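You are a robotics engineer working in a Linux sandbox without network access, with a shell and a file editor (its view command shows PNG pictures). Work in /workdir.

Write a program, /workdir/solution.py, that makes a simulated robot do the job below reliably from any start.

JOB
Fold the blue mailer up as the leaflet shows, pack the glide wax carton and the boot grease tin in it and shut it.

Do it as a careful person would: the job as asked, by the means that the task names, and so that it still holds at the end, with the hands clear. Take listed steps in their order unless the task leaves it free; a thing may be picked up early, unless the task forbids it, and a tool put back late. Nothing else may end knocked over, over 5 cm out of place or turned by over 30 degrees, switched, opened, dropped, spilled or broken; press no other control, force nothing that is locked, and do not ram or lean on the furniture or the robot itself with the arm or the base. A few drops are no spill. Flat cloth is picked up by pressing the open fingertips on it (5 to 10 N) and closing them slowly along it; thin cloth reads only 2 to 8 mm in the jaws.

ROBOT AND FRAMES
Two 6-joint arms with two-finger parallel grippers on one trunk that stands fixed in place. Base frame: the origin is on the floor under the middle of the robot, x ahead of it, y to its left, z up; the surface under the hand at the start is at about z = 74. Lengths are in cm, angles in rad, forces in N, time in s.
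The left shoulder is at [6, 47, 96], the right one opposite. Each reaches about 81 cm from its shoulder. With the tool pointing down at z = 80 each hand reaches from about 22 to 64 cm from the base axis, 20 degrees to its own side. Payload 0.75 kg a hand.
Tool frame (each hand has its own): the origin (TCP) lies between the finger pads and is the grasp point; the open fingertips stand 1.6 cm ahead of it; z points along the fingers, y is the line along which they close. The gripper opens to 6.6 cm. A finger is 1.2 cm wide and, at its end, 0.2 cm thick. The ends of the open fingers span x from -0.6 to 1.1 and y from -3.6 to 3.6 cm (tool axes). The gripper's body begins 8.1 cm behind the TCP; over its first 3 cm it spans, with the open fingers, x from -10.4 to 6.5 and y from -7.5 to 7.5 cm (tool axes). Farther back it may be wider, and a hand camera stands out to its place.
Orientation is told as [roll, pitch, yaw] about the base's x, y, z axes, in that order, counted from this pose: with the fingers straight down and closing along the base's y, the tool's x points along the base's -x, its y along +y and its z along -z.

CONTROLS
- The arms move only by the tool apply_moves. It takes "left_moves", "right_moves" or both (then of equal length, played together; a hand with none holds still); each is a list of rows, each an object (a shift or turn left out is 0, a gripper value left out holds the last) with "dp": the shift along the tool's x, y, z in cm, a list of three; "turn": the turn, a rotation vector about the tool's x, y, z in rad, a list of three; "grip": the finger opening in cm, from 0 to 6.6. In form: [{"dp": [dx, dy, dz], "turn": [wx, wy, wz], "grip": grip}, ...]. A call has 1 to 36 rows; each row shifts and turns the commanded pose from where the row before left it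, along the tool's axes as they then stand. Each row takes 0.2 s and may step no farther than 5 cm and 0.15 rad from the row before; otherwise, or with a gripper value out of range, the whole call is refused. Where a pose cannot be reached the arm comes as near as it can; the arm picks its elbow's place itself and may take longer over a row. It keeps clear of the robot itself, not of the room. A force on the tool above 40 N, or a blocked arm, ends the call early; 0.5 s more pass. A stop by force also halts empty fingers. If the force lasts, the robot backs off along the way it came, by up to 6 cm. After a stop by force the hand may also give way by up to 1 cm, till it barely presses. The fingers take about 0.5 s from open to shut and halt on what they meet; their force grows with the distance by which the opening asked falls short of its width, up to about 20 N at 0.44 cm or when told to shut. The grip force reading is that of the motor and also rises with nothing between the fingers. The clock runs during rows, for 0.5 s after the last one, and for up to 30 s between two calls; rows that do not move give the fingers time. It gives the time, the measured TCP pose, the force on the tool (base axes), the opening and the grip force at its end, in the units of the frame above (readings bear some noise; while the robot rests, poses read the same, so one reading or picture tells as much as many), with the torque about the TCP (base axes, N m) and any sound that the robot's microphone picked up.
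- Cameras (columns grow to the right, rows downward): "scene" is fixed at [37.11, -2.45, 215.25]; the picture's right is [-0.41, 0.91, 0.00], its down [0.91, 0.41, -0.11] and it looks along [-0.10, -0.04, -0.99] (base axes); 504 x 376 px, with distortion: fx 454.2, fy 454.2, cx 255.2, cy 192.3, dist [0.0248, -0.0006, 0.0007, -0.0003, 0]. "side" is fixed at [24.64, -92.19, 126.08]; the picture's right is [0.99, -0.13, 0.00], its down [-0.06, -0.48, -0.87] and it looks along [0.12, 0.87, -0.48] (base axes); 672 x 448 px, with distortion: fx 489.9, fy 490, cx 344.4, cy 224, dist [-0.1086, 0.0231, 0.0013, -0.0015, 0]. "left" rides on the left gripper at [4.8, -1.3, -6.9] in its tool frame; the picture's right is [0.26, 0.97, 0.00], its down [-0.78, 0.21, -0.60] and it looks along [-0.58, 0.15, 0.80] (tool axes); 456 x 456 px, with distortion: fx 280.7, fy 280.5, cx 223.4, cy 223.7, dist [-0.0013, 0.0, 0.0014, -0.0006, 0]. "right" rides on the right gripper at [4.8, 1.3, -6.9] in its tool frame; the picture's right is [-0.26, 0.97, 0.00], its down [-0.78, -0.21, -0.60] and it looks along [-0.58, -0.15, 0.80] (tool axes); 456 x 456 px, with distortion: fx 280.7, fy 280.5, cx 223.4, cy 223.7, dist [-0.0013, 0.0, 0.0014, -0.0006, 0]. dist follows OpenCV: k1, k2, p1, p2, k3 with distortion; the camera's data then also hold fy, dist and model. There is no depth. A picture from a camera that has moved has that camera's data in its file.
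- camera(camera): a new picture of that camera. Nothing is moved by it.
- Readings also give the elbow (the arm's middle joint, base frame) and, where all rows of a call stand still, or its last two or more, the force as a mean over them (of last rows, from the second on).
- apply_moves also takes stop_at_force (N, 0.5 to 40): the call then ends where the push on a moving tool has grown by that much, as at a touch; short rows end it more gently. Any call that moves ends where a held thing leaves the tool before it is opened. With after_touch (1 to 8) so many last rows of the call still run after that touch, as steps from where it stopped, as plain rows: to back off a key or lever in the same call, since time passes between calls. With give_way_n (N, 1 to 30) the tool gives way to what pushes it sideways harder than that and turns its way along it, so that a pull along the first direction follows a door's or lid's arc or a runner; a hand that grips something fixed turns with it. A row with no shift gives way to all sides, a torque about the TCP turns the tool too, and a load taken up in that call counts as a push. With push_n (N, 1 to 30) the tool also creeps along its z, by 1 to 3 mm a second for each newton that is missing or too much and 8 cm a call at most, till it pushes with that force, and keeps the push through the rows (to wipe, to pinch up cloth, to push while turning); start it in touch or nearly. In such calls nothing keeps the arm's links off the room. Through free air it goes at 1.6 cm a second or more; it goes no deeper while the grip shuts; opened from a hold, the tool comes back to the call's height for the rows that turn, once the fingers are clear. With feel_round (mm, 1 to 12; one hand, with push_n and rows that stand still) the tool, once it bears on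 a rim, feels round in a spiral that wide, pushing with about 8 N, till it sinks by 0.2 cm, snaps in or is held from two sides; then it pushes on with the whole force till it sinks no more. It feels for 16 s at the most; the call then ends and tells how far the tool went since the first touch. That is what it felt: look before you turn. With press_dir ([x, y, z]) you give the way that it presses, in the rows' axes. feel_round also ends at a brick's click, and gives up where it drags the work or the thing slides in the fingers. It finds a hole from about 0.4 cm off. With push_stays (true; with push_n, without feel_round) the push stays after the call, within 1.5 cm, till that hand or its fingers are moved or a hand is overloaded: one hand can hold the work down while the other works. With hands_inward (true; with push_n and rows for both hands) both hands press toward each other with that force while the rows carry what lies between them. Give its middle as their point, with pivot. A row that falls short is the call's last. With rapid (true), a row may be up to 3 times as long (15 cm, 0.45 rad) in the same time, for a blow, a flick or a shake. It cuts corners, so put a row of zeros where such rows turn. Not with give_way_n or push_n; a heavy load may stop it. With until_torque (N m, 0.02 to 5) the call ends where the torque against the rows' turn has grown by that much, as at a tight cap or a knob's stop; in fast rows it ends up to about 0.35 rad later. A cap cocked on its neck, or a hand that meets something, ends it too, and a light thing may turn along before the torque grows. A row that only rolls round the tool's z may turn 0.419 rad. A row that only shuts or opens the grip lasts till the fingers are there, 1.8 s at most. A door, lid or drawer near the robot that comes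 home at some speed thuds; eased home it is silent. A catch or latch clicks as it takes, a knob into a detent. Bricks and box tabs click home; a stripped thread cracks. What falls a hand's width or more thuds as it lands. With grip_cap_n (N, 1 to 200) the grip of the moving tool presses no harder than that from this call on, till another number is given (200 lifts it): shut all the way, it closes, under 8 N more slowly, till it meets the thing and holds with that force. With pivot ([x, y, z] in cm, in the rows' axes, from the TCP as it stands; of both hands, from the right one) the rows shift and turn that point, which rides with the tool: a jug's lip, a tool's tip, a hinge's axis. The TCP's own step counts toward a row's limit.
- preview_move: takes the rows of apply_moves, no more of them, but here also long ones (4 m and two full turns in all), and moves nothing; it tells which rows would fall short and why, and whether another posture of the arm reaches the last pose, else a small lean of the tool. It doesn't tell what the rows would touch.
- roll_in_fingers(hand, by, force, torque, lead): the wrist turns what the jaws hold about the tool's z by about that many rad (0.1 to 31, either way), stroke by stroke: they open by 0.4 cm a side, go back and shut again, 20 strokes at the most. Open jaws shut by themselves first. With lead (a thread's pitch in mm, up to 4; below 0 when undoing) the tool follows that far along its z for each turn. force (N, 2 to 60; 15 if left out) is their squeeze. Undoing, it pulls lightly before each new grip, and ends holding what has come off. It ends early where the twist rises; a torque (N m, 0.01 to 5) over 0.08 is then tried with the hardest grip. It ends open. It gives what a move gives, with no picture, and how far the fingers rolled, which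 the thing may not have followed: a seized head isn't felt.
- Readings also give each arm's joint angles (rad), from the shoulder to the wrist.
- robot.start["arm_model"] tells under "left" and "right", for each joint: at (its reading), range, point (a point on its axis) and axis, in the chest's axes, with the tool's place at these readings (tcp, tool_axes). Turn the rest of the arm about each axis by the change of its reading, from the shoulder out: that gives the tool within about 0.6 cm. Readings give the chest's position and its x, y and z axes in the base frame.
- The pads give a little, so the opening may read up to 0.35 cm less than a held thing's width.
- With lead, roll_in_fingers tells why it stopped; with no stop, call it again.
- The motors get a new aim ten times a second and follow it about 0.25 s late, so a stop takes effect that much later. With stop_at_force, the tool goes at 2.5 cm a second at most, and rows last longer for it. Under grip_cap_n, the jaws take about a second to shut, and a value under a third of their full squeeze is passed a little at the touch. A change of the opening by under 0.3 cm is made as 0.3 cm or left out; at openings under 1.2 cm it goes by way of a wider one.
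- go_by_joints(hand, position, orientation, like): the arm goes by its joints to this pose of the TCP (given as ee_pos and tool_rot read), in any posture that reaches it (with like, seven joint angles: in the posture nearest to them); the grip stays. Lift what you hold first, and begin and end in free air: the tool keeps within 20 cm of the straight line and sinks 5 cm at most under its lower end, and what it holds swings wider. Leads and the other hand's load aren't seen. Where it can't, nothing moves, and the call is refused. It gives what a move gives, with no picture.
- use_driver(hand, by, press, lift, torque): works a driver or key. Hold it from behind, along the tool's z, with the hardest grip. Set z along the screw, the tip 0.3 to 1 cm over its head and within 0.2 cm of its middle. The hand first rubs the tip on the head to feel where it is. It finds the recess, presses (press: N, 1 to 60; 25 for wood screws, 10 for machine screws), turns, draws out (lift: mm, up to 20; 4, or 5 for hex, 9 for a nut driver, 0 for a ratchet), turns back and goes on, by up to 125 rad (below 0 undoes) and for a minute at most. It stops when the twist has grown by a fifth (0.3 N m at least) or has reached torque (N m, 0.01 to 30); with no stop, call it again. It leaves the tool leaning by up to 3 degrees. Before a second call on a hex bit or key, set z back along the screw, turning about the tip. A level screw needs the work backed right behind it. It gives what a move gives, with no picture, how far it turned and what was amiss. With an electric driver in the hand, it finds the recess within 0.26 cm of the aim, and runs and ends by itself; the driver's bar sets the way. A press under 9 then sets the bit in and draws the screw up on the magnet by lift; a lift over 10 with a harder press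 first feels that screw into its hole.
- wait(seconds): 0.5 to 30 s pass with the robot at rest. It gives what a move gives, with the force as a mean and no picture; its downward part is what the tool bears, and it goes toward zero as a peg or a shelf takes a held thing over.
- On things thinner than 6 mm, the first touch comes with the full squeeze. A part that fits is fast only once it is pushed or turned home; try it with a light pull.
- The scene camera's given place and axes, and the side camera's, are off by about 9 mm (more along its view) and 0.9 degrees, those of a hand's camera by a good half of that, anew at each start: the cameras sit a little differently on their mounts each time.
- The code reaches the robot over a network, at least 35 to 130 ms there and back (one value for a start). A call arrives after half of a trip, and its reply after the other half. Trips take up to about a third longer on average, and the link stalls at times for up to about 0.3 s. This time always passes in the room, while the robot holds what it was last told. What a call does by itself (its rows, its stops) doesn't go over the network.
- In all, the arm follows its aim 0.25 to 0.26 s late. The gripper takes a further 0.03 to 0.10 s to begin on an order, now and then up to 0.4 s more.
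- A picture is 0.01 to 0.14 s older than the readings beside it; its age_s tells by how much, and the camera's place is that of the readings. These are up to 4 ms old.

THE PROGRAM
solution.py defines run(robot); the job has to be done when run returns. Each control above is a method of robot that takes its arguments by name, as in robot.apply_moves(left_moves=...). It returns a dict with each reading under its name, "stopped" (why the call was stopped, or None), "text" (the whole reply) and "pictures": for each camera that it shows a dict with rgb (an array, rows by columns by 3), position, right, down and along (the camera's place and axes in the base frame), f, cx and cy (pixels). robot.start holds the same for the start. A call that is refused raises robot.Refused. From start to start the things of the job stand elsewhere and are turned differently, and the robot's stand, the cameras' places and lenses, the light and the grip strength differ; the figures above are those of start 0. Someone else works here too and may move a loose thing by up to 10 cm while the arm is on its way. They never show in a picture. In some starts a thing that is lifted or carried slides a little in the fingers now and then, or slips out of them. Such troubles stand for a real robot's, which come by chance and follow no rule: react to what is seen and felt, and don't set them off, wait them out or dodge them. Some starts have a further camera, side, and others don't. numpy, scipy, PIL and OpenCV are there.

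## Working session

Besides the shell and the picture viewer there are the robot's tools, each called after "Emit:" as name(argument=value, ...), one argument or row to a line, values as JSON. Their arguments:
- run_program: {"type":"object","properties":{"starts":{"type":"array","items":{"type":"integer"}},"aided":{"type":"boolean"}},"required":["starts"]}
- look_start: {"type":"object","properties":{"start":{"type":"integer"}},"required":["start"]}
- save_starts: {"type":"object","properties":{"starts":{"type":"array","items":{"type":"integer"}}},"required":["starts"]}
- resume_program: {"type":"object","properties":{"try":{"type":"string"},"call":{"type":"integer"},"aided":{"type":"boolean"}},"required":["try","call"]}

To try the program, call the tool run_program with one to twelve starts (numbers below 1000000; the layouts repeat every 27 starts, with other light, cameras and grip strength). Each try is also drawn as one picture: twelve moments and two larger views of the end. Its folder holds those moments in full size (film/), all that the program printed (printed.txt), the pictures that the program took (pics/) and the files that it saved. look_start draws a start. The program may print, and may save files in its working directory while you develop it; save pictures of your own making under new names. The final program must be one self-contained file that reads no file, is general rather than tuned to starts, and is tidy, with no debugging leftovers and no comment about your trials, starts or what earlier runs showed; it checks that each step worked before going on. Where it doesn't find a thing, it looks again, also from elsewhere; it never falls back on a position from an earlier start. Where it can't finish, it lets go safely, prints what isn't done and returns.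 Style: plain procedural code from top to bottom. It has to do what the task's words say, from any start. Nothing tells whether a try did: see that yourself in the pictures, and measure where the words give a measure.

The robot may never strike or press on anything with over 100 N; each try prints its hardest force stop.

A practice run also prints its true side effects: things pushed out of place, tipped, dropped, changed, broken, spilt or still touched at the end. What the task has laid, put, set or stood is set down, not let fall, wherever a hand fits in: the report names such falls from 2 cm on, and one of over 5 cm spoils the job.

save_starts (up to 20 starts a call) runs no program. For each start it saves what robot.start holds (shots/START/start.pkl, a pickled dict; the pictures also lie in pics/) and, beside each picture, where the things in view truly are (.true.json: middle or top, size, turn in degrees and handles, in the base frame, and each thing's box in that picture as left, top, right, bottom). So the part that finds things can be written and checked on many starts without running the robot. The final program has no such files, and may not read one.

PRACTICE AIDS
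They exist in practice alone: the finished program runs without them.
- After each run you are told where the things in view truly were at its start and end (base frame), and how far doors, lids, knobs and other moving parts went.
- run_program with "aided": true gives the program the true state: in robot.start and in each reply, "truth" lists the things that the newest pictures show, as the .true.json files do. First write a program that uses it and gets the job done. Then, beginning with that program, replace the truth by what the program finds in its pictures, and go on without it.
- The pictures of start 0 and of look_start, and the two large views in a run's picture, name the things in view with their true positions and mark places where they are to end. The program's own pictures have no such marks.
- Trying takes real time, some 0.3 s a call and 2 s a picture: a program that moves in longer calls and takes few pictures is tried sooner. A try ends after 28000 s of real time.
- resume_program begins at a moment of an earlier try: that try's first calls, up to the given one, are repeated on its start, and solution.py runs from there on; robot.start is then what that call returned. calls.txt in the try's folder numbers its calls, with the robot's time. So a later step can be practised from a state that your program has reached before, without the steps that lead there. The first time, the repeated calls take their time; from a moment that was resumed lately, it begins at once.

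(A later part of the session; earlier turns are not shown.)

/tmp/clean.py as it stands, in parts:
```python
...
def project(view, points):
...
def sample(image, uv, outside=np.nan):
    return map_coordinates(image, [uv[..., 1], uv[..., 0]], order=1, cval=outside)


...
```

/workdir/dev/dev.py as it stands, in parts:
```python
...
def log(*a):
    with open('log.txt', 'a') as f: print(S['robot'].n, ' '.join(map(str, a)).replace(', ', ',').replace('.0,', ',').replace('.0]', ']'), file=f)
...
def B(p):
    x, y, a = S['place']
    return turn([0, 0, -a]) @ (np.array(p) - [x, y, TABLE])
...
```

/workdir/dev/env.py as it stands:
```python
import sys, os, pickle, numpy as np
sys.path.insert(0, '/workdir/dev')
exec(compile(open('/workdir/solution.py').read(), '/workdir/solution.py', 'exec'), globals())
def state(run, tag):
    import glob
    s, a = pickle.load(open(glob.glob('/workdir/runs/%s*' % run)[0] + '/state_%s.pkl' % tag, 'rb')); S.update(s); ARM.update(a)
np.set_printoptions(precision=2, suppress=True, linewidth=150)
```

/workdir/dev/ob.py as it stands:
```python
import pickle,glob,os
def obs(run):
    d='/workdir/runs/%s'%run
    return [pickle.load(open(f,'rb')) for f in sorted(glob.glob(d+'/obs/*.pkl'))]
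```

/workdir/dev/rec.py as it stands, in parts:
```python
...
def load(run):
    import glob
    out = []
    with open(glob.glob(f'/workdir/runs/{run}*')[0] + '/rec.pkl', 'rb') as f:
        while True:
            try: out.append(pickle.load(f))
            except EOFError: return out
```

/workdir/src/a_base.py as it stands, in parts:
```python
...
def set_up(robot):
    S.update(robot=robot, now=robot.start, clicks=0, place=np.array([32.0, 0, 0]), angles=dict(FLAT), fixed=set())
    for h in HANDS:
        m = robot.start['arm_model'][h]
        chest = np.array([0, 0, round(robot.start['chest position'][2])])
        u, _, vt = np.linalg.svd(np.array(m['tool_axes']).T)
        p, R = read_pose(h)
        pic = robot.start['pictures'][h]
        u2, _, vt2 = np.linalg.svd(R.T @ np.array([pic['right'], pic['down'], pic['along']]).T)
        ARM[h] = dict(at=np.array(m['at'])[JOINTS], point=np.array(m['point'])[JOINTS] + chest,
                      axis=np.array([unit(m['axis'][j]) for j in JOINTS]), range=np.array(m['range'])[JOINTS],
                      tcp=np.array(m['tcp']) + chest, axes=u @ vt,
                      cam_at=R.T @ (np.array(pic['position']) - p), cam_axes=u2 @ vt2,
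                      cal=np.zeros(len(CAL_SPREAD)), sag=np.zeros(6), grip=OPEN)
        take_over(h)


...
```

```bash
cd /workdir && cat dev/final.py dev/dev.py dev/aided.py dev/exp.py dev/exp_resume.py dev/wb.py; cat dev/fake.py
```

```text
"""Builds the clean program from src/ (drops the development calls)."""
import glob, re, sys
out=[]
DEV=r'(sh|mm|snap|assume|log|save|dump|observed)\('
for f in sorted(glob.glob('/workdir/src/*.py')):
    for l in open(f).read().split('\n'):
        if re.match(r'\s*'+DEV,l): continue
        out.append(re.sub(r'; '+DEV+'.*','',l))
s=re.sub(r'\n{4,}','\n\n\n','\n'.join(out)).strip()+'\n'
s=re.sub(r'([^\n])\n{1,2}# -----',r'\1\n\n\n# -----',s)
open(sys.argv[1] if len(sys.argv)>1 else '/workdir/solution.py','w').write(s)
# ------------------------------------------------ development only
import sys, pickle, os
sys.path.insert(0, '/workdir/dev')
from rec import Rec
def log(*a):
    with open('log.txt', 'a') as f: print(S['robot'].n, ' '.join(map(str, a)).replace(', ', ',').replace('.0,', ',').replace('.0]', ']'), file=f)
def rr(a, n=2): return np.round(a, n).tolist()
SHORT = {'front wall': 'F', 'back wall': 'B', 'lid': 'L', 'tuck flap': 'T', 'blue mailer': 'M'}
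TR = {}; QUIET = set()
def truth():
    r = getattr(S['robot'], 'last', None) if 'last' in S['robot'].__dict__ else S['robot'].start
    for t in r.get('truth') or []:
        n = t['name'].replace('blue mailer ', '')
        TR[SHORT.get(n) or ''.join(w[0] for w in n.split())] = dict(t, n=S['robot'].n)
    return TR
def angles():
    T = truth()
    if not T: return ''
    m = T['M']
    return 'M%s,%d%s ' % (m['centre'][:2], m['yaw'] + 90, ',t%d' % m['tilt'] if m['tilt'] else '') + ' '.join('%s=%d%s' % (n, round(t['now']), '' if t['n'] == S['robot'].n else '?') for n, t in sorted(T.items()) if abs(t.get('now', 0)) > 0.9 and n not in QUIET)
def true_place():
    T = truth(); m = T['M']; a = np.radians(m['yaw'] + 90)
    if 'low' in T and 'row' in T and T['low']['n'] == T['row']['n'] == m['n']:
        d = np.array(T['low']['pivot']) - T['row']['pivot']; a = 0.6 * (np.arctan2(d[1], d[0]) - np.pi / 2) + 0.4 * a
    return np.array([m['centre'][0], m['centre'][1], a])
def save(tag):
    pickle.dump(({k: v for k, v in S.items() if k not in ('robot', 'now')}, ARM), open('state_%s.pkl' % tag, 'wb')); log('SAVED', tag, 't', round(S['now']['t']))
def restore(robot, run, tag):
    import glob
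    s, a = pickle.load(open(glob.glob('/workdir/runs/%s*' % run)[0] + '/state_%s.pkl' % tag, 'rb'))
    S.update(s); ARM.update(a); S.update(robot=robot, now=robot.start)
    if 'fixed' not in S:
        S['fixed'] = set(); fix_angles(dict(front=90, back=90))
        for h in HANDS: fix_angles({h + ' outer': 90, h + ' top': 81, h + ' inner': 98, h + ' front ear': 90, h + ' back ear': 90})
def B(p):
    x, y, a = S['place']
    return turn([0, 0, -a]) @ (np.array(p) - [x, y, TABLE])
def tip(h, s=0):
    return np.array([0.3, s * S['now'][h + '_opening'] / 2, 1.64])
def snap(*names):
    names = names or ('side', 'right', 'scene')
    for n in names or ('side',):
        S['robot'].camera(camera=n)
def retruth():
    S['place'] = true_place() + S['gauge']
def sh(tag, h, s=0):
    p, R = pose(h); g, G = goal_pose(h); pt = tip(h, s)
    log(tag, rr(B(p + R @ pt)), 'e', rr(p + R @ pt - g - G @ pt, 1), 'F', rr(S['now'][h + '_ft_force'], 0), S['now'][h + '_opening'], angles(), S['now']['stopped'] or '')
NAMES = {'R': 'rock', 'F': 'front', 'B': 'back', 'L': 'lid', 'T': 'flap'}
for h_ in HANDS: NAMES.update({h_[0] + k: h_ + ' ' + n for k, n in dict(fe='front ear', be='back ear', lw='wing', ow='outer', wt='top', iw='inner').items()})
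def begin(robot, run, tag):
    robot = Rec(robot); restore(robot, run, tag); snap('scene'); truth()
    return robot
FAKE = bool(os.environ.get('FAKE'))
def assume(**k):
    if FAKE: S['angles'].update({NAMES[n]: v for n, v in k.items()})
from shape import gripper
from scipy.spatial import cKDTree
def _poly_dist(P, poly):
    a = np.array(poly, float); d = np.roll(a, -1, 0) - a
    rel = P[:, None, :2] - a; t = np.clip((rel * d).sum(-1) / (d * d).sum(-1), 0, 1)
    e = np.linalg.norm(rel - t[..., None] * d, axis=-1).min(1)
    cr = d[:, 0] * rel[..., 1] - d[:, 1] * rel[..., 0]; ins = (cr <= 1e-9).all(1) | (cr >= -1e-9).all(1)
    z = P[:, 2] - 0.15; r = (np.hypot(np.where(ins, 0, e), z) - 0.15).min()
    if ins.any() and z[ins].max() > 0 > z[ins].min(): r = min(r, -min(z[ins].max(), -z[ins].min(), e[ins].max()) - 0.15)
    return r
def _cloud(h, q, g):
    p, R = true_chain(h, q)[:2]
    p = p + EZ * max(0, 74.15 - min((p + R @ [0.3, k * g / 2, 1.64])[2] for k in (-1, 1)))
    return {k: P @ R.T + p for k, P in gripper(round(float(g), 1), h).items()}
def gaps(qs, fingers=False):
    out = {}; poses = panel_poses(S.get('angles', {})); cl = {h: _cloud(h, *qs[h]) for h in HANDS}
    for h in HANDS:
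        for k, P in cl[h].items():
            if k[0] == 'f' and not fingers: continue
            Q = (P - to_world([0, 0, 0])) @ blank_axes()
            for n, (A, t) in poses.items():
                if n != 'base' or S['angles'].get('rock'): out[h[0] + k + '/' + n] = _poly_dist((Q - t) @ A, PANELS[n][3])
            out[h[0] + k + '/table'] = Q[:, 2].min()
            out[h[0] + k + '/plate'] = np.linalg.norm(np.maximum(0, np.c_[P[:, 0] - 16.5, 4.3 - Q[:, 2], Q[:, 2] - 9.3]), axis=1).min() - 1
    lab = {h: [k for k, P in cl[h].items() for _ in P] for h in HANDS}
    d, j = cKDTree(np.vstack(list(cl['left'].values()))).query(np.vstack(list(cl['right'].values()))); i = d.argmin()
    out['h:' + lab['left'][j[i]] + '/' + lab['right'][i]] = d[i] - 0.3
    return out
_play = play
def play(paths, rest=0, **options):
    if 'angles' in S and FAKE:
        n = max(len(p) for p in paths.values()); worst = {}
        for i in sorted(set(range(0, n, 3)) | {n - 1}):
            qs = {h: paths[h][min(i, len(paths[h]) - 1)] if h in paths else (joints(h), ARM[h]['grip']) for h in HANDS}
            for k, v in gaps(qs, bool(os.environ.get("FING"))).items():
                if (k[0] == 'h' or any(k[0] == h[0] for h in paths)) and v < worst.get(k, 0.7): worst[k] = v
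        if worst: log('  near', ' '.join('%s=%.1f' % kv for kv in sorted(worst.items(), key=lambda kv: kv[1])[:3]))
        low = min(q[4] for p in paths.values() for q, g in p)
        if low < 0.25: log('  wrist', rr(low))
    ok = _play(paths, rest, **options)
    extra = [l[-90:] for l in S['now']['text'].split('\n') if 'reach' in l or 'sound' in l or 'heard' in l or 'click' in l]
    if not ok or extra: log('  STOP' if not ok else '  note', S['now']['stopped'], extra)
    return ok
def mm(tag, h):
    R = blank_axes().T @ pose(h)[1]; sh(tag + ' t%.0f' % np.degrees(np.arctan2(R[0, 2], -R[2, 2])), h)

def fresh():
    take_reply(S['robot'].wait(seconds=0.5)); return truth()
def dump(kind, **k):
    if FAKE: return
    for v in k.get('views', []): v['rgb'] = v['rgb'].astype(np.uint8)
    with open('obs.pkl', 'ab') as f:
        pickle.dump(dict(k, kind=kind, n=S['robot'].n, S={a: b for a, b in S.items() if a not in ('robot', 'now')}, ARM=ARM, truth=dict(TR), now={a: b for a, b in S['now'].items() if a != 'pictures'}), f)

def fresh():
    return truth()
INV = {v: k for k, v in NAMES.items()}
def dump(kind, **k):
    if FAKE or 'robot' not in S: return
    os.makedirs('obs', exist_ok=True)
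    k['views'] = [dict({a: b for a, b in v.items() if a not in ('bright', 'blue', 'green', 'card', 'wood')}, rgb=v['rgb'].astype(np.uint8)) for v in k['views']]
    if S['robot'].start.get('truth'): take_reply(S['robot'].wait(seconds=0.5)); truth()
    with open('obs/%04d.pkl' % S['robot'].n, 'wb') as f:
        pickle.dump(dict(k, kind=kind, n=S['robot'].n, S={a: b for a, b in S.items() if a not in ('robot', 'now')}, ARM=ARM, truth=dict(TR), now={a: b for a, b in S['now'].items() if a != 'pictures'}), f)
    if kind == 'surveyed' and TR: S['gauge'] = S['place'] - true_place(); log('gauge', rr(S['gauge'], 3))
    if kind in ('see', 'find', 'inbox'): log(kind, k['h'][0], rr(k['at'], 1), round(k['area']), TR.get('gwc' if k['h'] == 'left' else 'bgt', {}).get('centre', ''))
def observed(h, views, angles_, expected, place, found, seen, missed):
    dump('observe', views=views, h=h, expected=expected, prior=angles_)
    say = ' '.join('%s=%.0f' % (INV.get(k, k), a) for k, a in found.items() if abs(a) > 1.5)
    if TR:
        d = place - true_place() - S['gauge']
        say = 'd=%.1f,%.1f,%.1f ' % (d[0], d[1], np.degrees(d[2])) + ' '.join('!%s=%.0f/%.0f' % (k, found[NAMES[k]], t['now']) for k, t in TR.items() if k in NAMES and t['n'] >= S['robot'].n - 1 and abs(found[NAMES[k]] - t['now']) > 3.5) + ' | ' + say
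    log('obs', h[0], 'M%.1f,%.1f,%.0f' % (place[0], place[1], np.degrees(place[2])), 'ag=%d/%d' % (seen, missed), say)
if FAKE:
    def survey():
        S['place'] = true_place(); S['gauge'] = np.zeros(3); return True
    def observe(h, expected={}):
        S['angles'].update(expected); s = SIDE[h]
        lean = 10 if min(S['angles']['left top'], S['angles']['right top']) < 45 else 22
        travel(h, (np.array([S['place'][0], S['place'][1] + s * 27, TABLE + 19]), about(EX, -s * lean) @ DOWN @ about(EZ, s * 90), OPEN))
    def find_thing(h):
        t = TR['gwc' if h == 'left' else 'bgt']
        return THINGS[h].get('at') or (np.array(t['centre'][:2]), np.radians((t['yaw'] + 90) % 180 - 90) if h == 'left' else 0.4)
    def see_thing(h, at): return find_thing(h)
    _put = put_down
    def put_down(h, at, yaw, z):
        THINGS[h]['at'] = np.array(at[:2]), yaw
        return _put(h, at, yaw, z)
    holds = lambda h: True
    _lies = lies_in_box
    def lies_in_box(h):
        global look, sample, project
        old = look, sample, project; look = lambda h: dict(card=0, bright=5.0); project = lambda *a: 0; sample = lambda *a: np.ones(99)
        try: return _lies(h)
        finally: look, sample, project = old
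    _draw = draw_near
    def draw_near(h, at, by, force):
        yaw = find_thing(h)[1]; THINGS[h]['at'] = _draw(h, at, by, force), yaw
        return THINGS[h]['at'][0]
    _sg = set_grip
    def set_grip(h, g, cap=200):
        _sg(h, g, cap); S['now'][h + '_opening'] = max(g, 0.5); S['clicks'] = 2; return max(g, 0.5)
def steps(first=0, last=99):
    for step, _ in STEPS[first:last]:
        log('==', step.__name__); step(); save(step.__name__)
def begin_auto(robot):
    import glob
    best = None
    for f in sorted(glob.glob('/workdir/runs/*/log.txt'))[-40:]:
        for l in open(f):
            w = l.split()
            if len(w) > 4 and w[1] == 'SAVED' and abs(int(w[4]) - robot.start['t']) < 4:
                a = pickle.load(open(f[:-7] + 'state_%s.pkl' % w[2], 'rb'))[1]
                d = sum(np.abs(a[h]['goal'] - np.array(robot.start[h + '_joint angles'])[JOINTS]).sum() for h in HANDS) + abs(int(w[4]) - robot.start['t']) * 0.01
                if best is None or d < best[0]: best = d, f.split('/')[-2], w[2]
    begin(robot, best[1], best[2]); log('FROM', *best); return best[2]
def run(robot):
    set_up(Rec(robot)); truth()
    try: steps(0, int(os.environ.get("LAST", 99)))
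    except Trouble as e: log('TROUBLE', e); print('TROUBLE', e); snap('side', 'scene'); clear_hands()
def run(robot):
    tag = begin_auto(robot)
    try: steps([f.__name__ for f, _ in STEPS].index(tag) + 1)
    except Trouble as e: log('TROUBLE', e); print('TROUBLE', e); snap('side', 'scene')
__name__='x'; exec(open('/workdir/dev/tfit.py').read())
import glob
T=[]
for run in sys.argv[1:]:
    O=obs(run); o=[o for o in O if o['kind']=='surveyed'][0]; S.update(o['S']); ARM.update(o['ARM'])
    out=run
    vs=[o['views'][0]]+[[o for o in O if o['kind']=='find' and o['h']==h][0]['views'][0] for h in HANDS if any(o['kind']=='find' and o['h']==h for o in O)]
    for v in vs:
        r,g,b=np.log(cv2.GaussianBlur(v['rgb'].astype(np.float32),(0,0),0.6)+6).transpose(2,0,1); blue=b-r; green=g-(r+b)/2; br=(r+g+b)/3
        P=np.array([to_world([u,w,0.3]) for u in range(-4,20,2) for w in range(-6,7,2)]); Q=np.array([[x,y,74] for x in range(30,55,3) for y in (-44,-40,-36,36,40,44)])
        f=lambda P:[round(float(np.nanmedian(sample(k,project(v,P)))),2) for k in (blue,green,br)]
        out+=' | %s w%s c%s'%(v['name'][0],f(Q),f(P))
    print(out.replace(', ',','))
    if '99' in run: cv2.imwrite('/workdir/v/a.png',vs[0]['rgb'][...,::-1])
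"""Kinematic stand-in: python3 dev/fake.py RUN CALL  (dry-runs solution.py from that recorded reply)"""
import sys, os, copy, pickle, numpy as np
sys.path.insert(0, '/workdir/dev')
from rec import load
G = {}; os.environ['FAKE'] = '1'
exec(compile(open('/workdir/solution.py').read(), '/workdir/solution.py', 'exec'), G)
class Fake:
    class Refused(Exception): pass
    def __init__(s, start):
        s.start = start; s.now = dict(start); s.cmd = {}; s.q = {}; s.pics = dict(start.get('pictures') or {})
    def init(s):
        if not s.cmd:
            for h in G['HANDS']:
                s.q[h] = np.array(s.now[h + '_joint angles'])[G['JOINTS']]; s.cmd[h] = G['ARM'][h]['sent']
    def put(s, h):
        a = G['ARM'][h]; q = a['goal'].copy()
        p, R = G['true_chain'](h, q)[:2]; g = a['grip']
        low = min((p + R @ [0.3, k * g / 2, 1.64])[2] for k in (-1, 1))
        if low < 74.15: q = G['solve_arm'](h, p + [0, 0, 74.15 - low], R, q)[0]
        j = np.zeros(7); j[G['JOINTS']] = q; p, R = G['chain'](h, q)[:2]
        s.now = dict(s.now); s.now.update({h + '_joint angles': j.tolist(), h + '_ee_pos': p.tolist(), h + '_opening': g, 'stopped': None,
            h + '_tool_rot': G['Rotation'].from_matrix(R @ G['DOWN']).as_euler('xyz').tolist()})
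    def apply_moves(s, **kw):
        for h in G['HANDS']:
            if h + '_moves' in kw: s.put(h)
        return s.now
    def go_by_joints(s, hand, **kw): s.put(hand); return s.now
    def wait(s, **kw): return s.now
    def camera(s, camera): return dict(s.now, pictures=s.pics)
if __name__ == '__main__':
    import glob, json
    r = {}
    if sys.argv[1] == 'start':
        r = pickle.load(open('/workdir/shots/%s/start.pkl' % sys.argv[2], 'rb')); T = {}
        for f in glob.glob('/workdir/shots/%s/pics/*.true.json' % sys.argv[2]):
            j = json.load(open(f)); T.update({t['name']: t for t in (j if isinstance(j, list) else j['things'])})
        r['truth'] = list(T.values()); rec = []
    else: rec = load(sys.argv[1])
    for x in rec:
        if x[0] <= int(sys.argv[2]): r.update({k: v for k, v in x[3].items() if v is not None and not (isinstance(v, (list, dict)) and not v)}, stopped=None)
    d = '/tmp/fake%s' % sys.argv[2]; os.makedirs(d, exist_ok=True); os.chdir(d); open('log.txt', 'w')
    try: G['run'](Fake(r))
    finally: print(''.join(l for l in open('log.txt') if len(sys.argv) > 3 or 'near' in l or 'wrist' in l or 'SAVED' in l or '==' in l or 'TROUBLE' in l))
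    print('dry run ok')
```

Emit:
save_starts(
  starts=[500,501,502,503,504,505,506,507,508,509,510,511,512,513,514,515,516,517,518,519],
)

```text
shots/500: start.pkl, pics/000_scene.true.json, pics/000_right.true.json, pics/000_left.true.json, pics/000_side.true.json
shots/501: start.pkl, pics/000_scene.true.json, pics/000_right.true.json, pics/000_left.true.json, pics/000_side.true.json
shots/502: start.pkl, pics/000_scene.true.json, pics/000_right.true.json, pics/000_left.true.json, pics/000_side.true.json
shots/503: start.pkl, pics/000_scene.true.json, pics/000_right.true.json, pics/000_left.true.json, pics/000_side.true.json
shots/504: start.pkl, pics/000_scene.true.json, pics/000_right.true.json, pics/000_left.true.json, pics/000_side.true.json
shots/505: start.pkl, pics/000_scene.true.json, pics/000_right.true.json, pics/000_left.true.json, pics/000_side.true.json
shots/506: start.pkl, pics/000_scene.true.json, pics/000_right.true.json, pics/000_left.true.json, pics/000_side.true.json
shots/507: start.pkl, pics/000_scene.true.json, pics/000_right.true.json, pics/000_left.true.json, pics/000_side.true.json
shots/508: start.pkl, pics/000_scene.true.json, pics/000_right.true.json, pics/000_left.true.json, pics/000_side.true.json
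shots/509: start.pkl, pics/000_scene.true.json, pics/000_right.true.json, pics/000_left.true.json, pics/000_side.true.json
shots/510: start.pkl, pics/000_scene.true.json, pics/000_right.true.json, pics/000_left.true.json, pics/000_side.true.json
shots/511: start.pkl, pics/000_scene.true.json, pics/000_right.true.json, pics/000_left.true.json, pics/000_side.true.json
shots/512: start.pkl, pics/000_scene.true.json, pics/000_right.true.json, pics/000_left.true.json, pics/000_side.true.json
shots/513: start.pkl, pics/000_scene.true.json, pics/000_right.true.json, pics/000_left.true.json, pics/000_side.true.json
shots/514: start.pkl, pics/000_scene.true.json, pics/000_right.true.json, pics/000_left.true.json, pics/000_side.true.json
shots/515: start.pkl, pics/000_scene.true.json, pics/000_right.true.json, pics/000_left.true.json, pics/000_side.true.json
shots/516: start.pkl, pics/000_scene.true.json, pics/000_right.true.json, pics/000_left.true.json, pics/000_side.true.json
shots/517: start.pkl, pics/000_scene.true.json, pics/000_right.true.json, pics/000_left.true.json, pics/000_side.true.json
shots/518: start.pkl, pics/000_scene.true.json, pics/000_right.true.json, pics/000_left.true.json, pics/000_side.true.json
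shots/519: start.pkl, pics/000_scene.true.json, pics/000_right.true.json, pics/000_left.true.json, pics/000_side.true.json
```

Emit:
save_starts(
  starts=[520,521,522,523,524,525,526,527,528,529,530,531,532,533,534,535,536,537,538,99],
)

```text
shots/520: start.pkl, pics/000_scene.true.json, pics/000_right.true.json, pics/000_left.true.json, pics/000_side.true.json
shots/521: start.pkl, pics/000_scene.true.json, pics/000_right.true.json, pics/000_left.true.json, pics/000_side.true.json
shots/522: start.pkl, pics/000_scene.true.json, pics/000_right.true.json, pics/000_left.true.json, pics/000_side.true.json
shots/523: start.pkl, pics/000_scene.true.json, pics/000_right.true.json, pics/000_left.true.json, pics/000_side.true.json
shots/524: start.pkl, pics/000_scene.true.json, pics/000_right.true.json, pics/000_left.true.json, pics/000_side.true.json
shots/525: start.pkl, pics/000_scene.true.json, pics/000_right.true.json, pics/000_left.true.json, pics/000_side.true.json
shots/526: start.pkl, pics/000_scene.true.json, pics/000_right.true.json, pics/000_left.true.json, pics/000_side.true.json
shots/527: start.pkl, pics/000_scene.true.json, pics/000_right.true.json, pics/000_left.true.json, pics/000_side.true.json
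shots/528: start.pkl, pics/000_scene.true.json, pics/000_right.true.json, pics/000_left.true.json, pics/000_side.true.json
shots/529: start.pkl, pics/000_scene.true.json, pics/000_right.true.json, pics/000_left.true.json, pics/000_side.true.json
shots/530: start.pkl, pics/000_scene.true.json, pics/000_right.true.json, pics/000_left.true.json, pics/000_side.true.json
shots/531: start.pkl, pics/000_scene.true.json, pics/000_right.true.json, pics/000_left.true.json, pics/000_side.true.json
shots/532: start.pkl, pics/000_scene.true.json, pics/000_right.true.json, pics/000_left.true.json, pics/000_side.true.json
shots/533: start.pkl, pics/000_scene.true.json, pics/000_right.true.json, pics/000_left.true.json, pics/000_side.true.json
shots/534: start.pkl, pics/000_scene.true.json, pics/000_right.true.json, pics/000_left.true.json, pics/000_side.true.json
shots/535: start.pkl, pics/000_scene.true.json, pics/000_right.true.json, pics/000_left.true.json, pics/000_side.true.json
shots/536: start.pkl, pics/000_scene.true.json, pics/000_right.true.json, pics/000_left.true.json, pics/000_side.true.json
shots/537: start.pkl, pics/000_scene.true.json, pics/000_right.true.json, pics/000_left.true.json, pics/000_side.true.json
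shots/538: start.pkl, pics/000_scene.true.json, pics/000_right.true.json, pics/000_left.true.json, pics/000_side.true.json
shots/99: start.pkl, pics/000_scene.true.json, pics/000_right.true.json, pics/000_left.true.json, pics/000_side.true.json
```

```bash
cd /workdir && cat dev/tfit.py | head -40; ls shots | tr '\n' ' '
```

```text
exec(open('/workdir/dev/env.py').read())
from ob import obs
import time
def prep(v, S_=None):
    v=dict(v); v.update(colours(v['rgb']))
    return shifted(v,S['scene']) if v['name']=='scene' and 'scene' in S and not v.get('done') else v
def true_state(o):
    T=o['truth']; m=T['M']; a=np.radians(m['yaw']+90)
    if 'low' in T and 'row' in T and T['low']['n']==T['row']['n']==m['n']:
        d=np.array(T['low']['pivot'])-T['row']['pivot']; a=0.6*(np.arctan2(d[1],d[0])-np.pi/2)+0.4*a
    ang={NAMES[k]:t['now'] for k,t in T.items() if k in NAMES and t['n']>=o['n']-1}
    return np.array([m['centre'][0],m['centre'][1],a])+o['S']['gauge'], ang
def overlay(view, place, angles, scale=1.0):
    im=cv2.resize(view['rgb'].astype(np.uint8),None,fx=scale,fy=scale,interpolation=cv2.INTER_CUBIC)
    e=visible_edges(view,*placed(place,angles)); uv=project(view,e['points']); t,n,g,w=match_edges(view,e,2)
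    for p,gg,ww,f in zip(uv,g,w,e['free']):
        cv2.circle(im,tuple(np.round(((p+0.5)*scale-0.5)*8).astype(int)),8,(0,255,0) if gg>0.3 else (255,0,0) if ww>0.5 else (255,255,0),-1,cv2.LINE_AA,3)
    return im
INV={v:k for k,v in NAMES.items()}
def test(run, show=(), verbose=True):
    O=obs(run); S.pop('scene',None); i=-1; ims=[]; est=None; rows=[]
    for o in O:
        if o['kind']=='surveyed':
            S.update(o['S']); ARM.update(o['ARM']); S.pop('scene',None)
            if 'scene' in o['S']: S['scene']=o['S']['scene']
            else: S['scene']=align_scene(prep(o['views'][0]))
        if o['kind']!='observe': continue
        i+=1
        if show and i not in show: continue
        views=[prep(dict(v,done='scene' in o['S'])) for v in o['views']]; tp,ta=true_state(o); t0=time.time()
        ang=dict(o['S']['angles']); flat=not any(abs(a)>3 for a in ang.values())
        place,A=fit_mailer(views,o['S']['place'],ang,o['expected'],(12,0.7) if flat else (3,0.2))
        ag=agreement(views,place,A); d=place-tp
        bad=' '.join('%s=%.0f/%.0f'%(INV[k],A[k],ta[k]) for k in ta if abs(A[k]-ta[k])>3 or k in o['expected'])
        if 'rock' in o['expected']: bad+=' rock=%.0f/%d lift=%.1f'%(A['rock'],o['truth']['M']['tilt'],A['lift'])
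        if abs(A['heel'])>1 or abs(A['lift'])>0.2: bad+=' heel=%.1f lift=%.1f t%d'%(A['heel'],A['lift'],o['truth']['M']['tilt'])
        line='%2d %s d=%5.2f %5.2f %4.1f ag=%d/%d t=%.1f %s'%(i,o['h'][0],d[0],d[1],np.degrees(d[2]),ag[0],ag[1],time.time()-t0,bad)
        if verbose: print(line)
        rows.append((d,line))
        if show: ims.append(np.hstack([cv2.resize(overlay(v,place,A,1.5),(684*v['rgb'].shape[1]//v['rgb'].shape[0],684)) for v in views]))
0 1 10 11 12 13 14 15 16 17 18 19 2 20 21 22 23 24 25 26 3 4 5 500 501 502 503 504 505 506 507 508 509 510 511 512 513 514 515 516 517 518 519 520 521 522 523 524 525 526 527 528 529 530 531 532 533 534 535 536 537 538 6 7 8 9 99 
```

```bash
cd /workdir && cat dev/env.py && cat > dev/casts.py <<'E'
exec(open('/workdir/dev/env.py').read())
import glob
rows=[]
for d in sorted(glob.glob('/workdir/shots/*'),key=lambda d:int(d.split('/')[-1])):
    st=pickle.load(open(d+'/start.pkl','rb')); out=d.split('/')[-1].rjust(4)
    for n in ('scene','left','right'):
        pic=st['pictures'][n]
        v=dict(f=np.array([pic['f'], pic.get('fy', pic['f'])]),centre=np.array([pic['cx'], pic['cy']]), dist=np.array(pic.get('dist', np.zeros(5)), float),at=np.array(pic['position']),axes=np.array([pic['right'], pic['down'], pic['along']]).T)
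        r,g,b=np.log(cv2.GaussianBlur(pic['rgb'].astype(np.float32),(0,0),0.6)+6).transpose(2,0,1); blue=b-r; green=g-(r+b)/2; br=(r+g+b)/3
        grid=np.mgrid[24:52,-45:45,74:75].reshape(3,-1).T
        uv=project(v,grid); B,G,L=(sample(k,uv) for k in (blue,green,br))
        m=(L>4.2)&(B<0); c=B>0.1
        out+=' | %s n%4d %5.2f %5.2f %4.2f sd%4.2f c%5.2f %5.2f %4.2f'%(n[0],m.sum(),np.median(B[m]),np.median(G[m]),np.median(L[m]),np.subtract(*np.percentile(B[m],[80,20])),np.median(B[c]),np.median(G[c]),np.median(L[c]))
    print(out)
E
python3 dev/casts.py 2>/dev/null
```

```text
import sys, os, pickle, numpy as np
sys.path.insert(0, '/workdir/dev')
exec(compile(open('/workdir/solution.py').read(), '/workdir/solution.py', 'exec'), globals())
def state(run, tag):
    import glob
    s, a = pickle.load(open(glob.glob('/workdir/runs/%s*' % run)[0] + '/state_%s.pkl' % tag, 'rb')); S.update(s); ARM.update(a)
np.set_printoptions(precision=2, suppress=True, linewidth=150)
   0 | s n1639 -0.50  0.05 5.13 sd0.33 c 0.63  0.01 4.86 | l n 867 -0.56  0.08 4.84 sd0.08 c 0.63  0.03 4.56 | r n 302 -0.48  0.06 5.14 sd0.04 c 0.66  0.03 4.82
   1 | s n1195 -0.39  0.05 5.22 sd0.09 c 0.73  0.03 4.98 | l n 505 -0.48  0.07 4.95 sd0.04 c 0.71  0.02 4.69 | r n 657 -0.45  0.05 5.01 sd0.05 c 0.72  0.01 4.72
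   2 | s n1460 -0.55  0.05 5.07 sd0.43 c 0.54  0.04 4.85 | l n 228 -0.53  0.07 5.15 sd0.05 c 0.61  0.04 4.93 | r n 855 -0.53  0.08 5.16 sd0.06 c 0.59  0.06 4.92
   3 | s n1231 -0.42  0.05 5.23 sd0.43 c 0.68  0.04 4.96 | l n 722 -0.44  0.07 5.06 sd0.06 c 0.74  0.03 4.77 | r n 640 -0.49  0.05 5.23 sd0.06 c 0.66  0.03 4.92
   4 | s n1471 -0.42  0.05 5.15 sd0.04 c 0.73  0.03 4.92 | l n 818 -0.41  0.06 5.22 sd0.05 c 0.76  0.03 4.99 | r n 503 -0.33  0.05 5.09 sd0.08 c 0.82  0.02 4.84
   5 | s n1052 -0.35  0.05 5.17 sd0.10 c 0.75  0.04 4.96 | l n 593 -0.47  0.05 5.13 sd0.05 c 0.67  0.02 4.91 | r n 622 -0.37  0.05 5.08 sd0.04 c 0.76  0.04 4.78
   6 | s n1407 -0.38  0.05 5.22 sd0.05 c 0.73  0.03 4.96 | l n 117 -0.36  0.08 5.35 sd0.04 c  nan   nan  nan | r n 427 -0.41  0.06 5.13 sd0.06 c 0.75  0.03 4.88
   7 | s n1330 -0.35  0.07 5.08 sd0.04 c 0.81  0.04 4.80 | l n 662 -0.40  0.06 4.90 sd0.05 c 0.81  0.02 4.62 | r n 656 -0.35  0.06 4.97 sd0.04 c 0.83  0.03 4.69
   8 | s n1399 -0.55  0.08 5.07 sd0.55 c 0.56  0.05 4.75 | l n 699 -0.62  0.08 5.04 sd0.08 c 0.55  0.04 4.67 | r n 614 -0.58  0.11 5.30 sd0.14 c 0.55  0.06 5.04
   9 | s n1557 -0.41  0.08 5.20 sd0.37 c 0.62  0.05 4.99 | l n 747 -0.52  0.08 4.99 sd0.08 c 0.64  0.05 4.76 | r n 505 -0.46  0.08 5.16 sd0.04 c 0.64  0.06 4.90
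  10 | s n 983 -0.42  0.05 5.01 sd0.09 c 0.70  0.03 4.74 | l n 812 -0.44  0.07 5.08 sd0.07 c 0.73  0.03 4.88 | r n 569 -0.38  0.06 4.98 sd0.06 c 0.77  0.03 4.67
  11 | s n1043 -0.36  0.05 5.34 sd0.08 c 0.69  0.04 5.09 | l n 836 -0.48  0.06 5.07 sd0.05 c 0.68  0.02 4.83 | r n 700 -0.38  0.07 5.29 sd0.06 c 0.70  0.05 5.10
  12 | s n1424 -0.40  0.05 5.09 sd0.43 c 0.68  0.04 4.86 | l n 741 -0.47  0.06 5.02 sd0.05 c 0.68  0.02 4.80 | r n 557 -0.45  0.05 5.11 sd0.06 c 0.68  0.03 4.84
  13 | s n1047 -0.36  0.03 5.05 sd0.09 c 0.73  0.01 4.74 | l n 551 -0.41  0.04 5.05 sd0.06 c 0.75  0.00 4.79 | r n 532 -0.51  0.05 5.14 sd0.05 c 0.63  0.03 4.78
  14 | s n1218 -0.22  0.04 5.22 sd0.05 c 0.84  0.02 4.92 | l n 379 -0.40  0.01 5.03 sd0.06 c 0.73 -0.02 4.75 | r n 740 -0.36  0.03 5.03 sd0.04 c 0.80  0.01 4.77
  15 | s n1601 -0.25  0.11 5.16 sd0.06 c 0.94  0.07 4.90 | l n 958 -0.56  0.06 5.09 sd0.07 c 0.61  0.02 4.80 | r n 364 -0.51  0.06 5.33 sd0.10 c 0.57  0.00 4.74
  16 | s n 942 -0.29  0.05 5.32 sd0.11 c 0.71  0.03 5.09 | l n 754 -0.48  0.04 4.97 sd0.07 c 0.68  0.01 4.73 | r n 417 -0.33  0.08 5.42 sd0.08 c 0.66  0.03 5.21
  17 | s n1391 -0.50  0.02 4.98 sd0.44 c 0.57  0.01 4.78 | l n 827 -0.51  0.06 5.10 sd0.07 c 0.63  0.03 4.83 | r n 516 -0.50  0.06 5.05 sd0.05 c 0.64  0.03 4.78
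  18 | s n1508 -0.39  0.04 5.27 sd0.03 c 0.72  0.01 5.01 | l n 651 -0.48  0.04 5.09 sd0.05 c 0.64  0.02 4.80 | r n 460 -0.38  0.03 5.28 sd0.04 c 0.76  0.01 4.92
  19 | s n1664 -0.42  0.04 5.10 sd0.42 c 0.63  0.03 4.82 | l n 655 -0.48  0.07 5.15 sd0.06 c 0.67  0.04 4.89 | r n 400 -0.52  0.07 4.98 sd0.04 c 0.67  0.03 4.69
  20 | s n 943 -0.41  0.06 5.13 sd0.08 c 0.76  0.03 4.90 | l n 667 -0.35  0.06 4.95 sd0.05 c 0.81  0.02 4.70 | r n 614 -0.40  0.08 4.97 sd0.03 c 0.83  0.03 4.72
  21 | s n1198 -0.35  0.07 5.18 sd0.08 c 0.78  0.05 4.96 | l n 912 -0.46  0.09 4.98 sd0.04 c 0.75  0.05 4.77 | r n 469 -0.43  0.06 5.21 sd0.08 c 0.67  0.05 4.97
  22 | s n1121 -0.36  0.03 5.18 sd0.07 c 0.76  0.02 4.91 | l n 523 -0.40  0.05 5.01 sd0.05 c 0.79  0.02 4.73 | r n 604 -0.36  0.05 5.20 sd0.04 c 0.78  0.03 4.88
  23 | s n1059 -0.39  0.06 5.23 sd0.09 c 0.72  0.04 4.82 | l n 707 -0.46  0.07 5.17 sd0.07 c 0.70  0.04 4.80 | r n 549 -0.38  0.05 5.12 sd0.04 c 0.76  0.04 4.76
  24 | s n1881 -0.56  0.06 5.23 sd0.07 c 0.54  0.02 4.88 | l n 735 -0.52  0.08 5.32 sd0.07 c 0.56  0.04 4.88 | r n 981 -0.54  0.08 5.18 sd0.06 c 0.58  0.04 4.85
  25 | s n1815 -0.31  0.10 5.21 sd0.04 c 0.85  0.08 4.93 | l n 788 -0.43  0.06 5.22 sd0.07 c 0.72  0.04 4.90 | r n 722 -0.36  0.05 5.21 sd0.05 c 0.76  0.04 4.85
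  26 | s n1491 -0.40  0.04 5.16 sd0.43 c 0.63  0.03 5.00 | l n 623 -0.44  0.06 5.06 sd0.04 c 0.74  0.02 4.85 | r n 529 -0.40  0.06 5.26 sd0.06 c 0.72  0.04 4.87
  99 | s n1493 -0.73  0.01 5.01 sd0.46 c 0.35 -0.01 4.76 | l n 557 -0.54  0.04 4.82 sd0.07 c 0.61  0.01 4.57 | r n 555 -0.51  0.05 5.23 sd0.04 c 0.64  0.02 4.88
 500 | s n1478 -0.45  0.04 5.19 sd0.43 c 0.64  0.02 4.92 | l n 582 -0.47  0.06 5.09 sd0.06 c 0.68  0.02 4.84 | r n 620 -0.51  0.04 5.12 sd0.06 c 0.63  0.01 4.91
 501 | s n1623 -0.47  0.06 5.22 sd0.06 c 0.66  0.03 4.90 | l n1026 -0.55  0.07 5.24 sd0.07 c 0.61  0.04 4.90 | r n 610 -0.46  0.07 5.19 sd0.04 c 0.66  0.05 4.87
 502 | s n1427 -0.49  0.07 5.06 sd0.17 c 0.62  0.05 4.84 | l n 735 -0.61  0.07 5.02 sd0.07 c 0.58  0.03 4.78 | r n 241 -0.44  0.06 5.09 sd0.05 c 0.66  0.05 4.82
 503 | s n1485 -0.43  0.03 5.12 sd0.43 c 0.62  0.02 4.89 | l n 784 -0.48  0.07 5.03 sd0.05 c 0.69  0.03 4.77 | r n 520 -0.48  0.07 5.04 sd0.05 c 0.68  0.03 4.74
 504 | s n1050 -0.35  0.04 5.21 sd0.05 c 0.73  0.03 4.92 | l n 673 -0.46  0.05 4.91 sd0.06 c 0.68  0.02 4.62 | r n 653 -0.41  0.06 5.06 sd0.05 c 0.75  0.03 4.81
 505 | s n1238 -0.36  0.02 5.33 sd0.08 c 0.68  0.00 5.06 | l n 632 -0.40  0.04 5.09 sd0.06 c 0.73  0.00 4.81 | r n 676 -0.42  0.03 5.32 sd0.05 c 0.73  0.01 5.07
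 506 | s n1507 -0.51  0.07 5.13 sd0.44 c 0.56  0.05 4.87 | l n 548 -0.61  0.08 5.07 sd0.06 c 0.53  0.04 4.83 | r n 393 -0.43  0.09 5.11 sd0.05 c 0.74  0.06 4.82
 507 | s n1252 -0.39  0.05 5.17 sd0.07 c 0.71  0.04 4.91 | l n 857 -0.49  0.08 4.99 sd0.06 c 0.70  0.03 4.75 | r n 414 -0.41  0.06 5.23 sd0.03 c 0.68  0.05 4.92
 508 | s n1251 -0.36  0.06 5.16 sd0.04 c 0.76  0.05 4.89 | l n 720 -0.39  0.07 5.20 sd0.05 c 0.77  0.05 4.94 | r n 505 -0.32  0.06 5.21 sd0.03 c 0.81  0.05 4.95
 509 | s n1145 -0.42  0.06 5.06 sd0.16 c 0.70  0.04 4.84 | l n 826 -0.54  0.07 5.03 sd0.06 c 0.63  0.03 4.84 | r n 495 -0.55  0.06 5.22 sd0.05 c 0.58  0.03 4.96
 510 | s n1519 -0.51  0.08 5.25 sd0.10 c 0.65  0.05 5.02 | l n 626 -0.57  0.07 5.13 sd0.05 c 0.58  0.04 4.87 | r n 867 -0.56  0.10 5.04 sd0.06 c 0.63  0.05 4.69
 511 | s n1760 -0.48  0.06 5.10 sd0.05 c 0.66  0.03 4.84 | l n 837 -0.52  0.06 5.09 sd0.06 c 0.65  0.02 4.86 | r n 595 -0.57  0.05 5.17 sd0.05 c 0.57  0.02 4.97
 512 | s n 904 -0.38  0.05 5.08 sd0.08 c 0.71  0.03 4.80 | l n 668 -0.27  0.07 5.13 sd0.05 c 0.89  0.03 4.85 | r n 622 -0.34  0.04 5.23 sd0.04 c 0.77  0.02 4.86
 513 | s n1038 -0.30  0.05 5.17 sd0.06 c 0.77  0.04 4.89 | l n 722 -0.31  0.07 5.07 sd0.06 c 0.86  0.04 4.85 | r n 322 -0.33  0.04 5.36 sd0.05 c 0.76  0.04 5.08
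```

```bash
cd /workdir && python3 dev/casts.py 2>&1 | tail -8; python3 -c "
import pickle
for s in range(514,539):
    st=pickle.load(open('/workdir/shots/%d/start.pkl'%s,'rb')); print(s,list(st['pictures']),end='; ')
"
```

```text
                       quantiles=q,
    ...<2 lines>...
                       out=out,
                       weights=wgt)
    slices_having_nans = np.isnan(arr[-1, ...])
                                  ~~~^^^^^^^^^
IndexError: index -1 is out of bounds for axis 0 with size 0
514 ['scene', 'right', 'left', 'side']; 515 ['scene', 'right', 'left', 'side']; 516 ['scene', 'right', 'left', 'side']; 517 ['scene', 'right', 'left', 'side']; 518 ['scene', 'right', 'left', 'side']; 519 ['scene', 'right', 'left', 'side']; 520 ['scene', 'right', 'left', 'side']; 521 ['scene', 'right', 'left', 'side']; 522 ['scene', 'right', 'left', 'side']; 523 ['scene', 'right', 'left', 'side']; 524 ['scene', 'right', 'left', 'side']; 525 ['scene', 'right', 'left', 'side']; 526 ['scene', 'right', 'left', 'side']; 527 ['scene', 'right', 'left', 'side']; 528 ['scene', 'right', 'left', 'side']; 529 ['scene', 'right', 'left', 'side']; 530 ['scene', 'right', 'left', 'side']; 531 ['scene', 'right', 'left', 'side']; 532 ['scene', 'right', 'left', 'side']; 533 ['scene', 'right', 'left', 'side']; 534 ['scene', 'right', 'left', 'side']; 535 ['scene', 'right', 'left', 'side']; 536 ['scene', 'right', 'left', 'side']; 537 ['scene', 'right', 'left', 'side']; 538 ['scene', 'right', 'left', 'side']; 
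```

```bash
cd /workdir && sed -i 's/m=(L>4.2)&(B<0); c=B>0.1/m=(L>4.2)\&(B<0); c=B>0.1\n        if m.sum()==0: out+=" | %s none (valid %d)"%(n[0],np.isfinite(B).sum()); continue/' dev/casts.py && python3 dev/casts.py 2>/dev/null | tail -25
```

```text
 514 | s n1332 -0.31  0.07 5.28 sd0.05 c 0.79  0.06 4.97 | l none (valid 0) | r n 718 -0.44  0.07 4.92 sd0.05 c 0.74  0.04 4.61
 515 | s n1075 -0.41  0.06 5.17 sd0.07 c 0.71  0.05 4.89 | l n 180 -0.41  0.05 5.10 sd0.04 c 0.69  0.04 4.81 | r n 895 -0.49  0.07 5.31 sd0.07 c 0.63  0.04 5.08
 516 | s n1469 -0.33  0.01 5.05 sd0.41 c 0.67  0.02 4.92 | l n 597 -0.47  0.05 5.01 sd0.05 c 0.69  0.02 4.74 | r n 647 -0.42  0.05 5.35 sd0.04 c 0.70  0.03 5.04
 517 | s n1469 -0.45  0.05 5.04 sd0.44 c 0.66  0.04 4.78 | l n 953 -0.49  0.08 5.12 sd0.07 c 0.68  0.05 4.86 | r n 438 -0.50  0.05 5.17 sd0.03 c 0.63  0.03 4.86
 518 | s n1111 -0.35  0.06 5.33 sd0.21 c 0.70  0.03 5.05 | l n 624 -0.42  0.07 5.31 sd0.12 c 0.62  0.02 4.94 | r n 611 -0.48  0.03 5.19 sd0.05 c 0.65  0.01 4.88
 519 | s n1032 -0.30  0.06 5.17 sd0.06 c 0.77  0.05 4.88 | l n 879 -0.42  0.06 5.08 sd0.05 c 0.75  0.02 4.83 | r n 360 -0.40  0.06 5.12 sd0.05 c 0.71  0.05 4.86
 520 | s n 974 -0.37  0.04 5.18 sd0.06 c 0.74  0.02 4.86 | l n 698 -0.40  0.05 5.00 sd0.05 c 0.76  0.02 4.71 | r n 657 -0.40  0.04 5.12 sd0.03 c 0.74  0.02 4.82
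 521 | s n1441 -0.44  0.06 5.10 sd0.05 c 0.68  0.04 4.85 | l n 731 -0.53  0.07 5.02 sd0.07 c 0.63  0.03 4.78 | r n 531 -0.49  0.07 4.95 sd0.06 c 0.66  0.05 4.76
 522 | s n1246 -0.33  0.03 5.24 sd0.06 c 0.76  0.02 4.99 | l n 775 -0.38  0.05 4.87 sd0.07 c 0.79  0.01 4.69 | r n 442 -0.40  0.03 5.31 sd0.05 c 0.68  0.02 5.00
 523 | s n1434 -0.48  0.04 5.01 sd0.09 c 0.67  0.01 4.75 | l n 743 -0.56  0.05 5.06 sd0.05 c 0.61  0.01 4.83 | r n 379 -0.46  0.04 5.10 sd0.06 c 0.68  0.02 4.80
 524 | s n1310 -0.40  0.05 5.25 sd0.04 c 0.71  0.03 4.95 | l n 810 -0.47  0.06 4.86 sd0.06 c 0.72  0.02 4.56 | r n 745 -0.42  0.06 5.16 sd0.05 c 0.73  0.03 4.86
 525 | s n1554 -0.53  0.05 5.28 sd0.06 c 0.57  0.01 5.08 | l n 756 -0.50  0.07 5.05 sd0.05 c 0.65  0.03 4.82 | r n 524 -0.50  0.08 4.99 sd0.07 c 0.69  0.04 4.75
 526 | s n1274 -0.37  0.04 5.14 sd0.06 c 0.71  0.03 4.84 | l n 596 -0.46  0.05 5.21 sd0.06 c 0.67  0.02 4.94 | r n 617 -0.41  0.05 5.31 sd0.04 c 0.71  0.04 5.06
 527 | s n1213 -0.38  0.04 5.08 sd0.07 c 0.73  0.03 4.83 | l n 393 -0.39  0.07 5.05 sd0.07 c 0.74  0.04 4.82 | r n 602 -0.40  0.05 5.05 sd0.06 c 0.75  0.03 4.80
 528 | s n1706 -0.46  0.06 5.25 sd0.04 c 0.66  0.04 4.99 | l n 917 -0.48  0.05 4.99 sd0.06 c 0.70  0.01 4.73 | r n 492 -0.40  0.04 5.25 sd0.05 c 0.71  0.03 4.95
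 529 | s n1632 -0.50  0.08 5.00 sd0.25 c 0.59  0.05 4.79 | l n 765 -0.59  0.08 4.96 sd0.07 c 0.58  0.04 4.79 | r n 407 -0.57  0.08 5.19 sd0.09 c 0.53  0.05 5.01
 530 | s n1377 -0.41  0.03 5.01 sd0.42 c 0.64  0.02 4.84 | l n 811 -0.54  0.04 5.04 sd0.06 c 0.62  0.00 4.78 | r n 532 -0.42  0.04 5.14 sd0.04 c 0.71  0.02 4.83
 531 | s n1208 -0.28  0.04 5.24 sd0.05 c 0.71  0.02 4.90 | l n 610 -0.39  0.04 5.19 sd0.06 c 0.72  0.02 4.92 | r n 615 -0.47  0.04 5.08 sd0.05 c 0.68  0.02 4.81
 532 | s n1467 -0.51  0.06 5.17 sd0.40 c 0.56  0.03 4.98 | l n 470 -0.46  0.09 5.12 sd0.12 c 0.67  0.05 4.94 | r n 630 -0.61  0.06 5.14 sd0.11 c 0.51  0.02 4.88
 533 | s n1049 -0.40  0.05 5.17 sd0.11 c 0.70  0.02 4.89 | l n 712 -0.52  0.06 4.84 sd0.07 c 0.65  0.01 4.59 | r n 497 -0.53  0.08 5.02 sd0.05 c 0.65  0.04 4.77
 534 | s n1294 -0.43  0.06 5.17 sd0.08 c 0.70  0.04 4.84 | l n 555 -0.48  0.06 5.12 sd0.08 c 0.70  0.03 4.73 | r n 387 -0.52  0.04 4.99 sd0.04 c 0.62  0.02 4.62
 535 | s n 963 -0.38  0.05 5.24 sd0.10 c 0.72  0.04 4.97 | l n 702 -0.46  0.05 5.15 sd0.05 c 0.70  0.03 4.92 | r n 483 -0.44  0.06 5.19 sd0.04 c 0.70  0.03 4.88
 536 | s n1429 -0.51  0.07 5.02 sd0.06 c 0.63  0.04 4.78 | l n 916 -0.59  0.09 4.88 sd0.05 c 0.61  0.04 4.65 | r n 613 -0.54  0.07 4.92 sd0.08 c 0.65  0.03 4.64
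 537 | s n1679 -0.43  0.06 5.07 sd0.08 c 0.69  0.04 4.80 | l n 460 -0.44  0.06 5.17 sd0.06 c 0.69  0.04 4.97 | r n 866 -0.49  0.07 5.01 sd0.06 c 0.68  0.03 4.69
 538 | s n1808 -0.52  0.08 5.31 sd0.09 c 0.55  0.04 5.10 | l n 800 -0.52  0.09 5.11 sd0.06 c 0.64  0.05 4.90 | r n 580 -0.47  0.07 5.21 sd0.05 c 0.58  0.04 4.94
```

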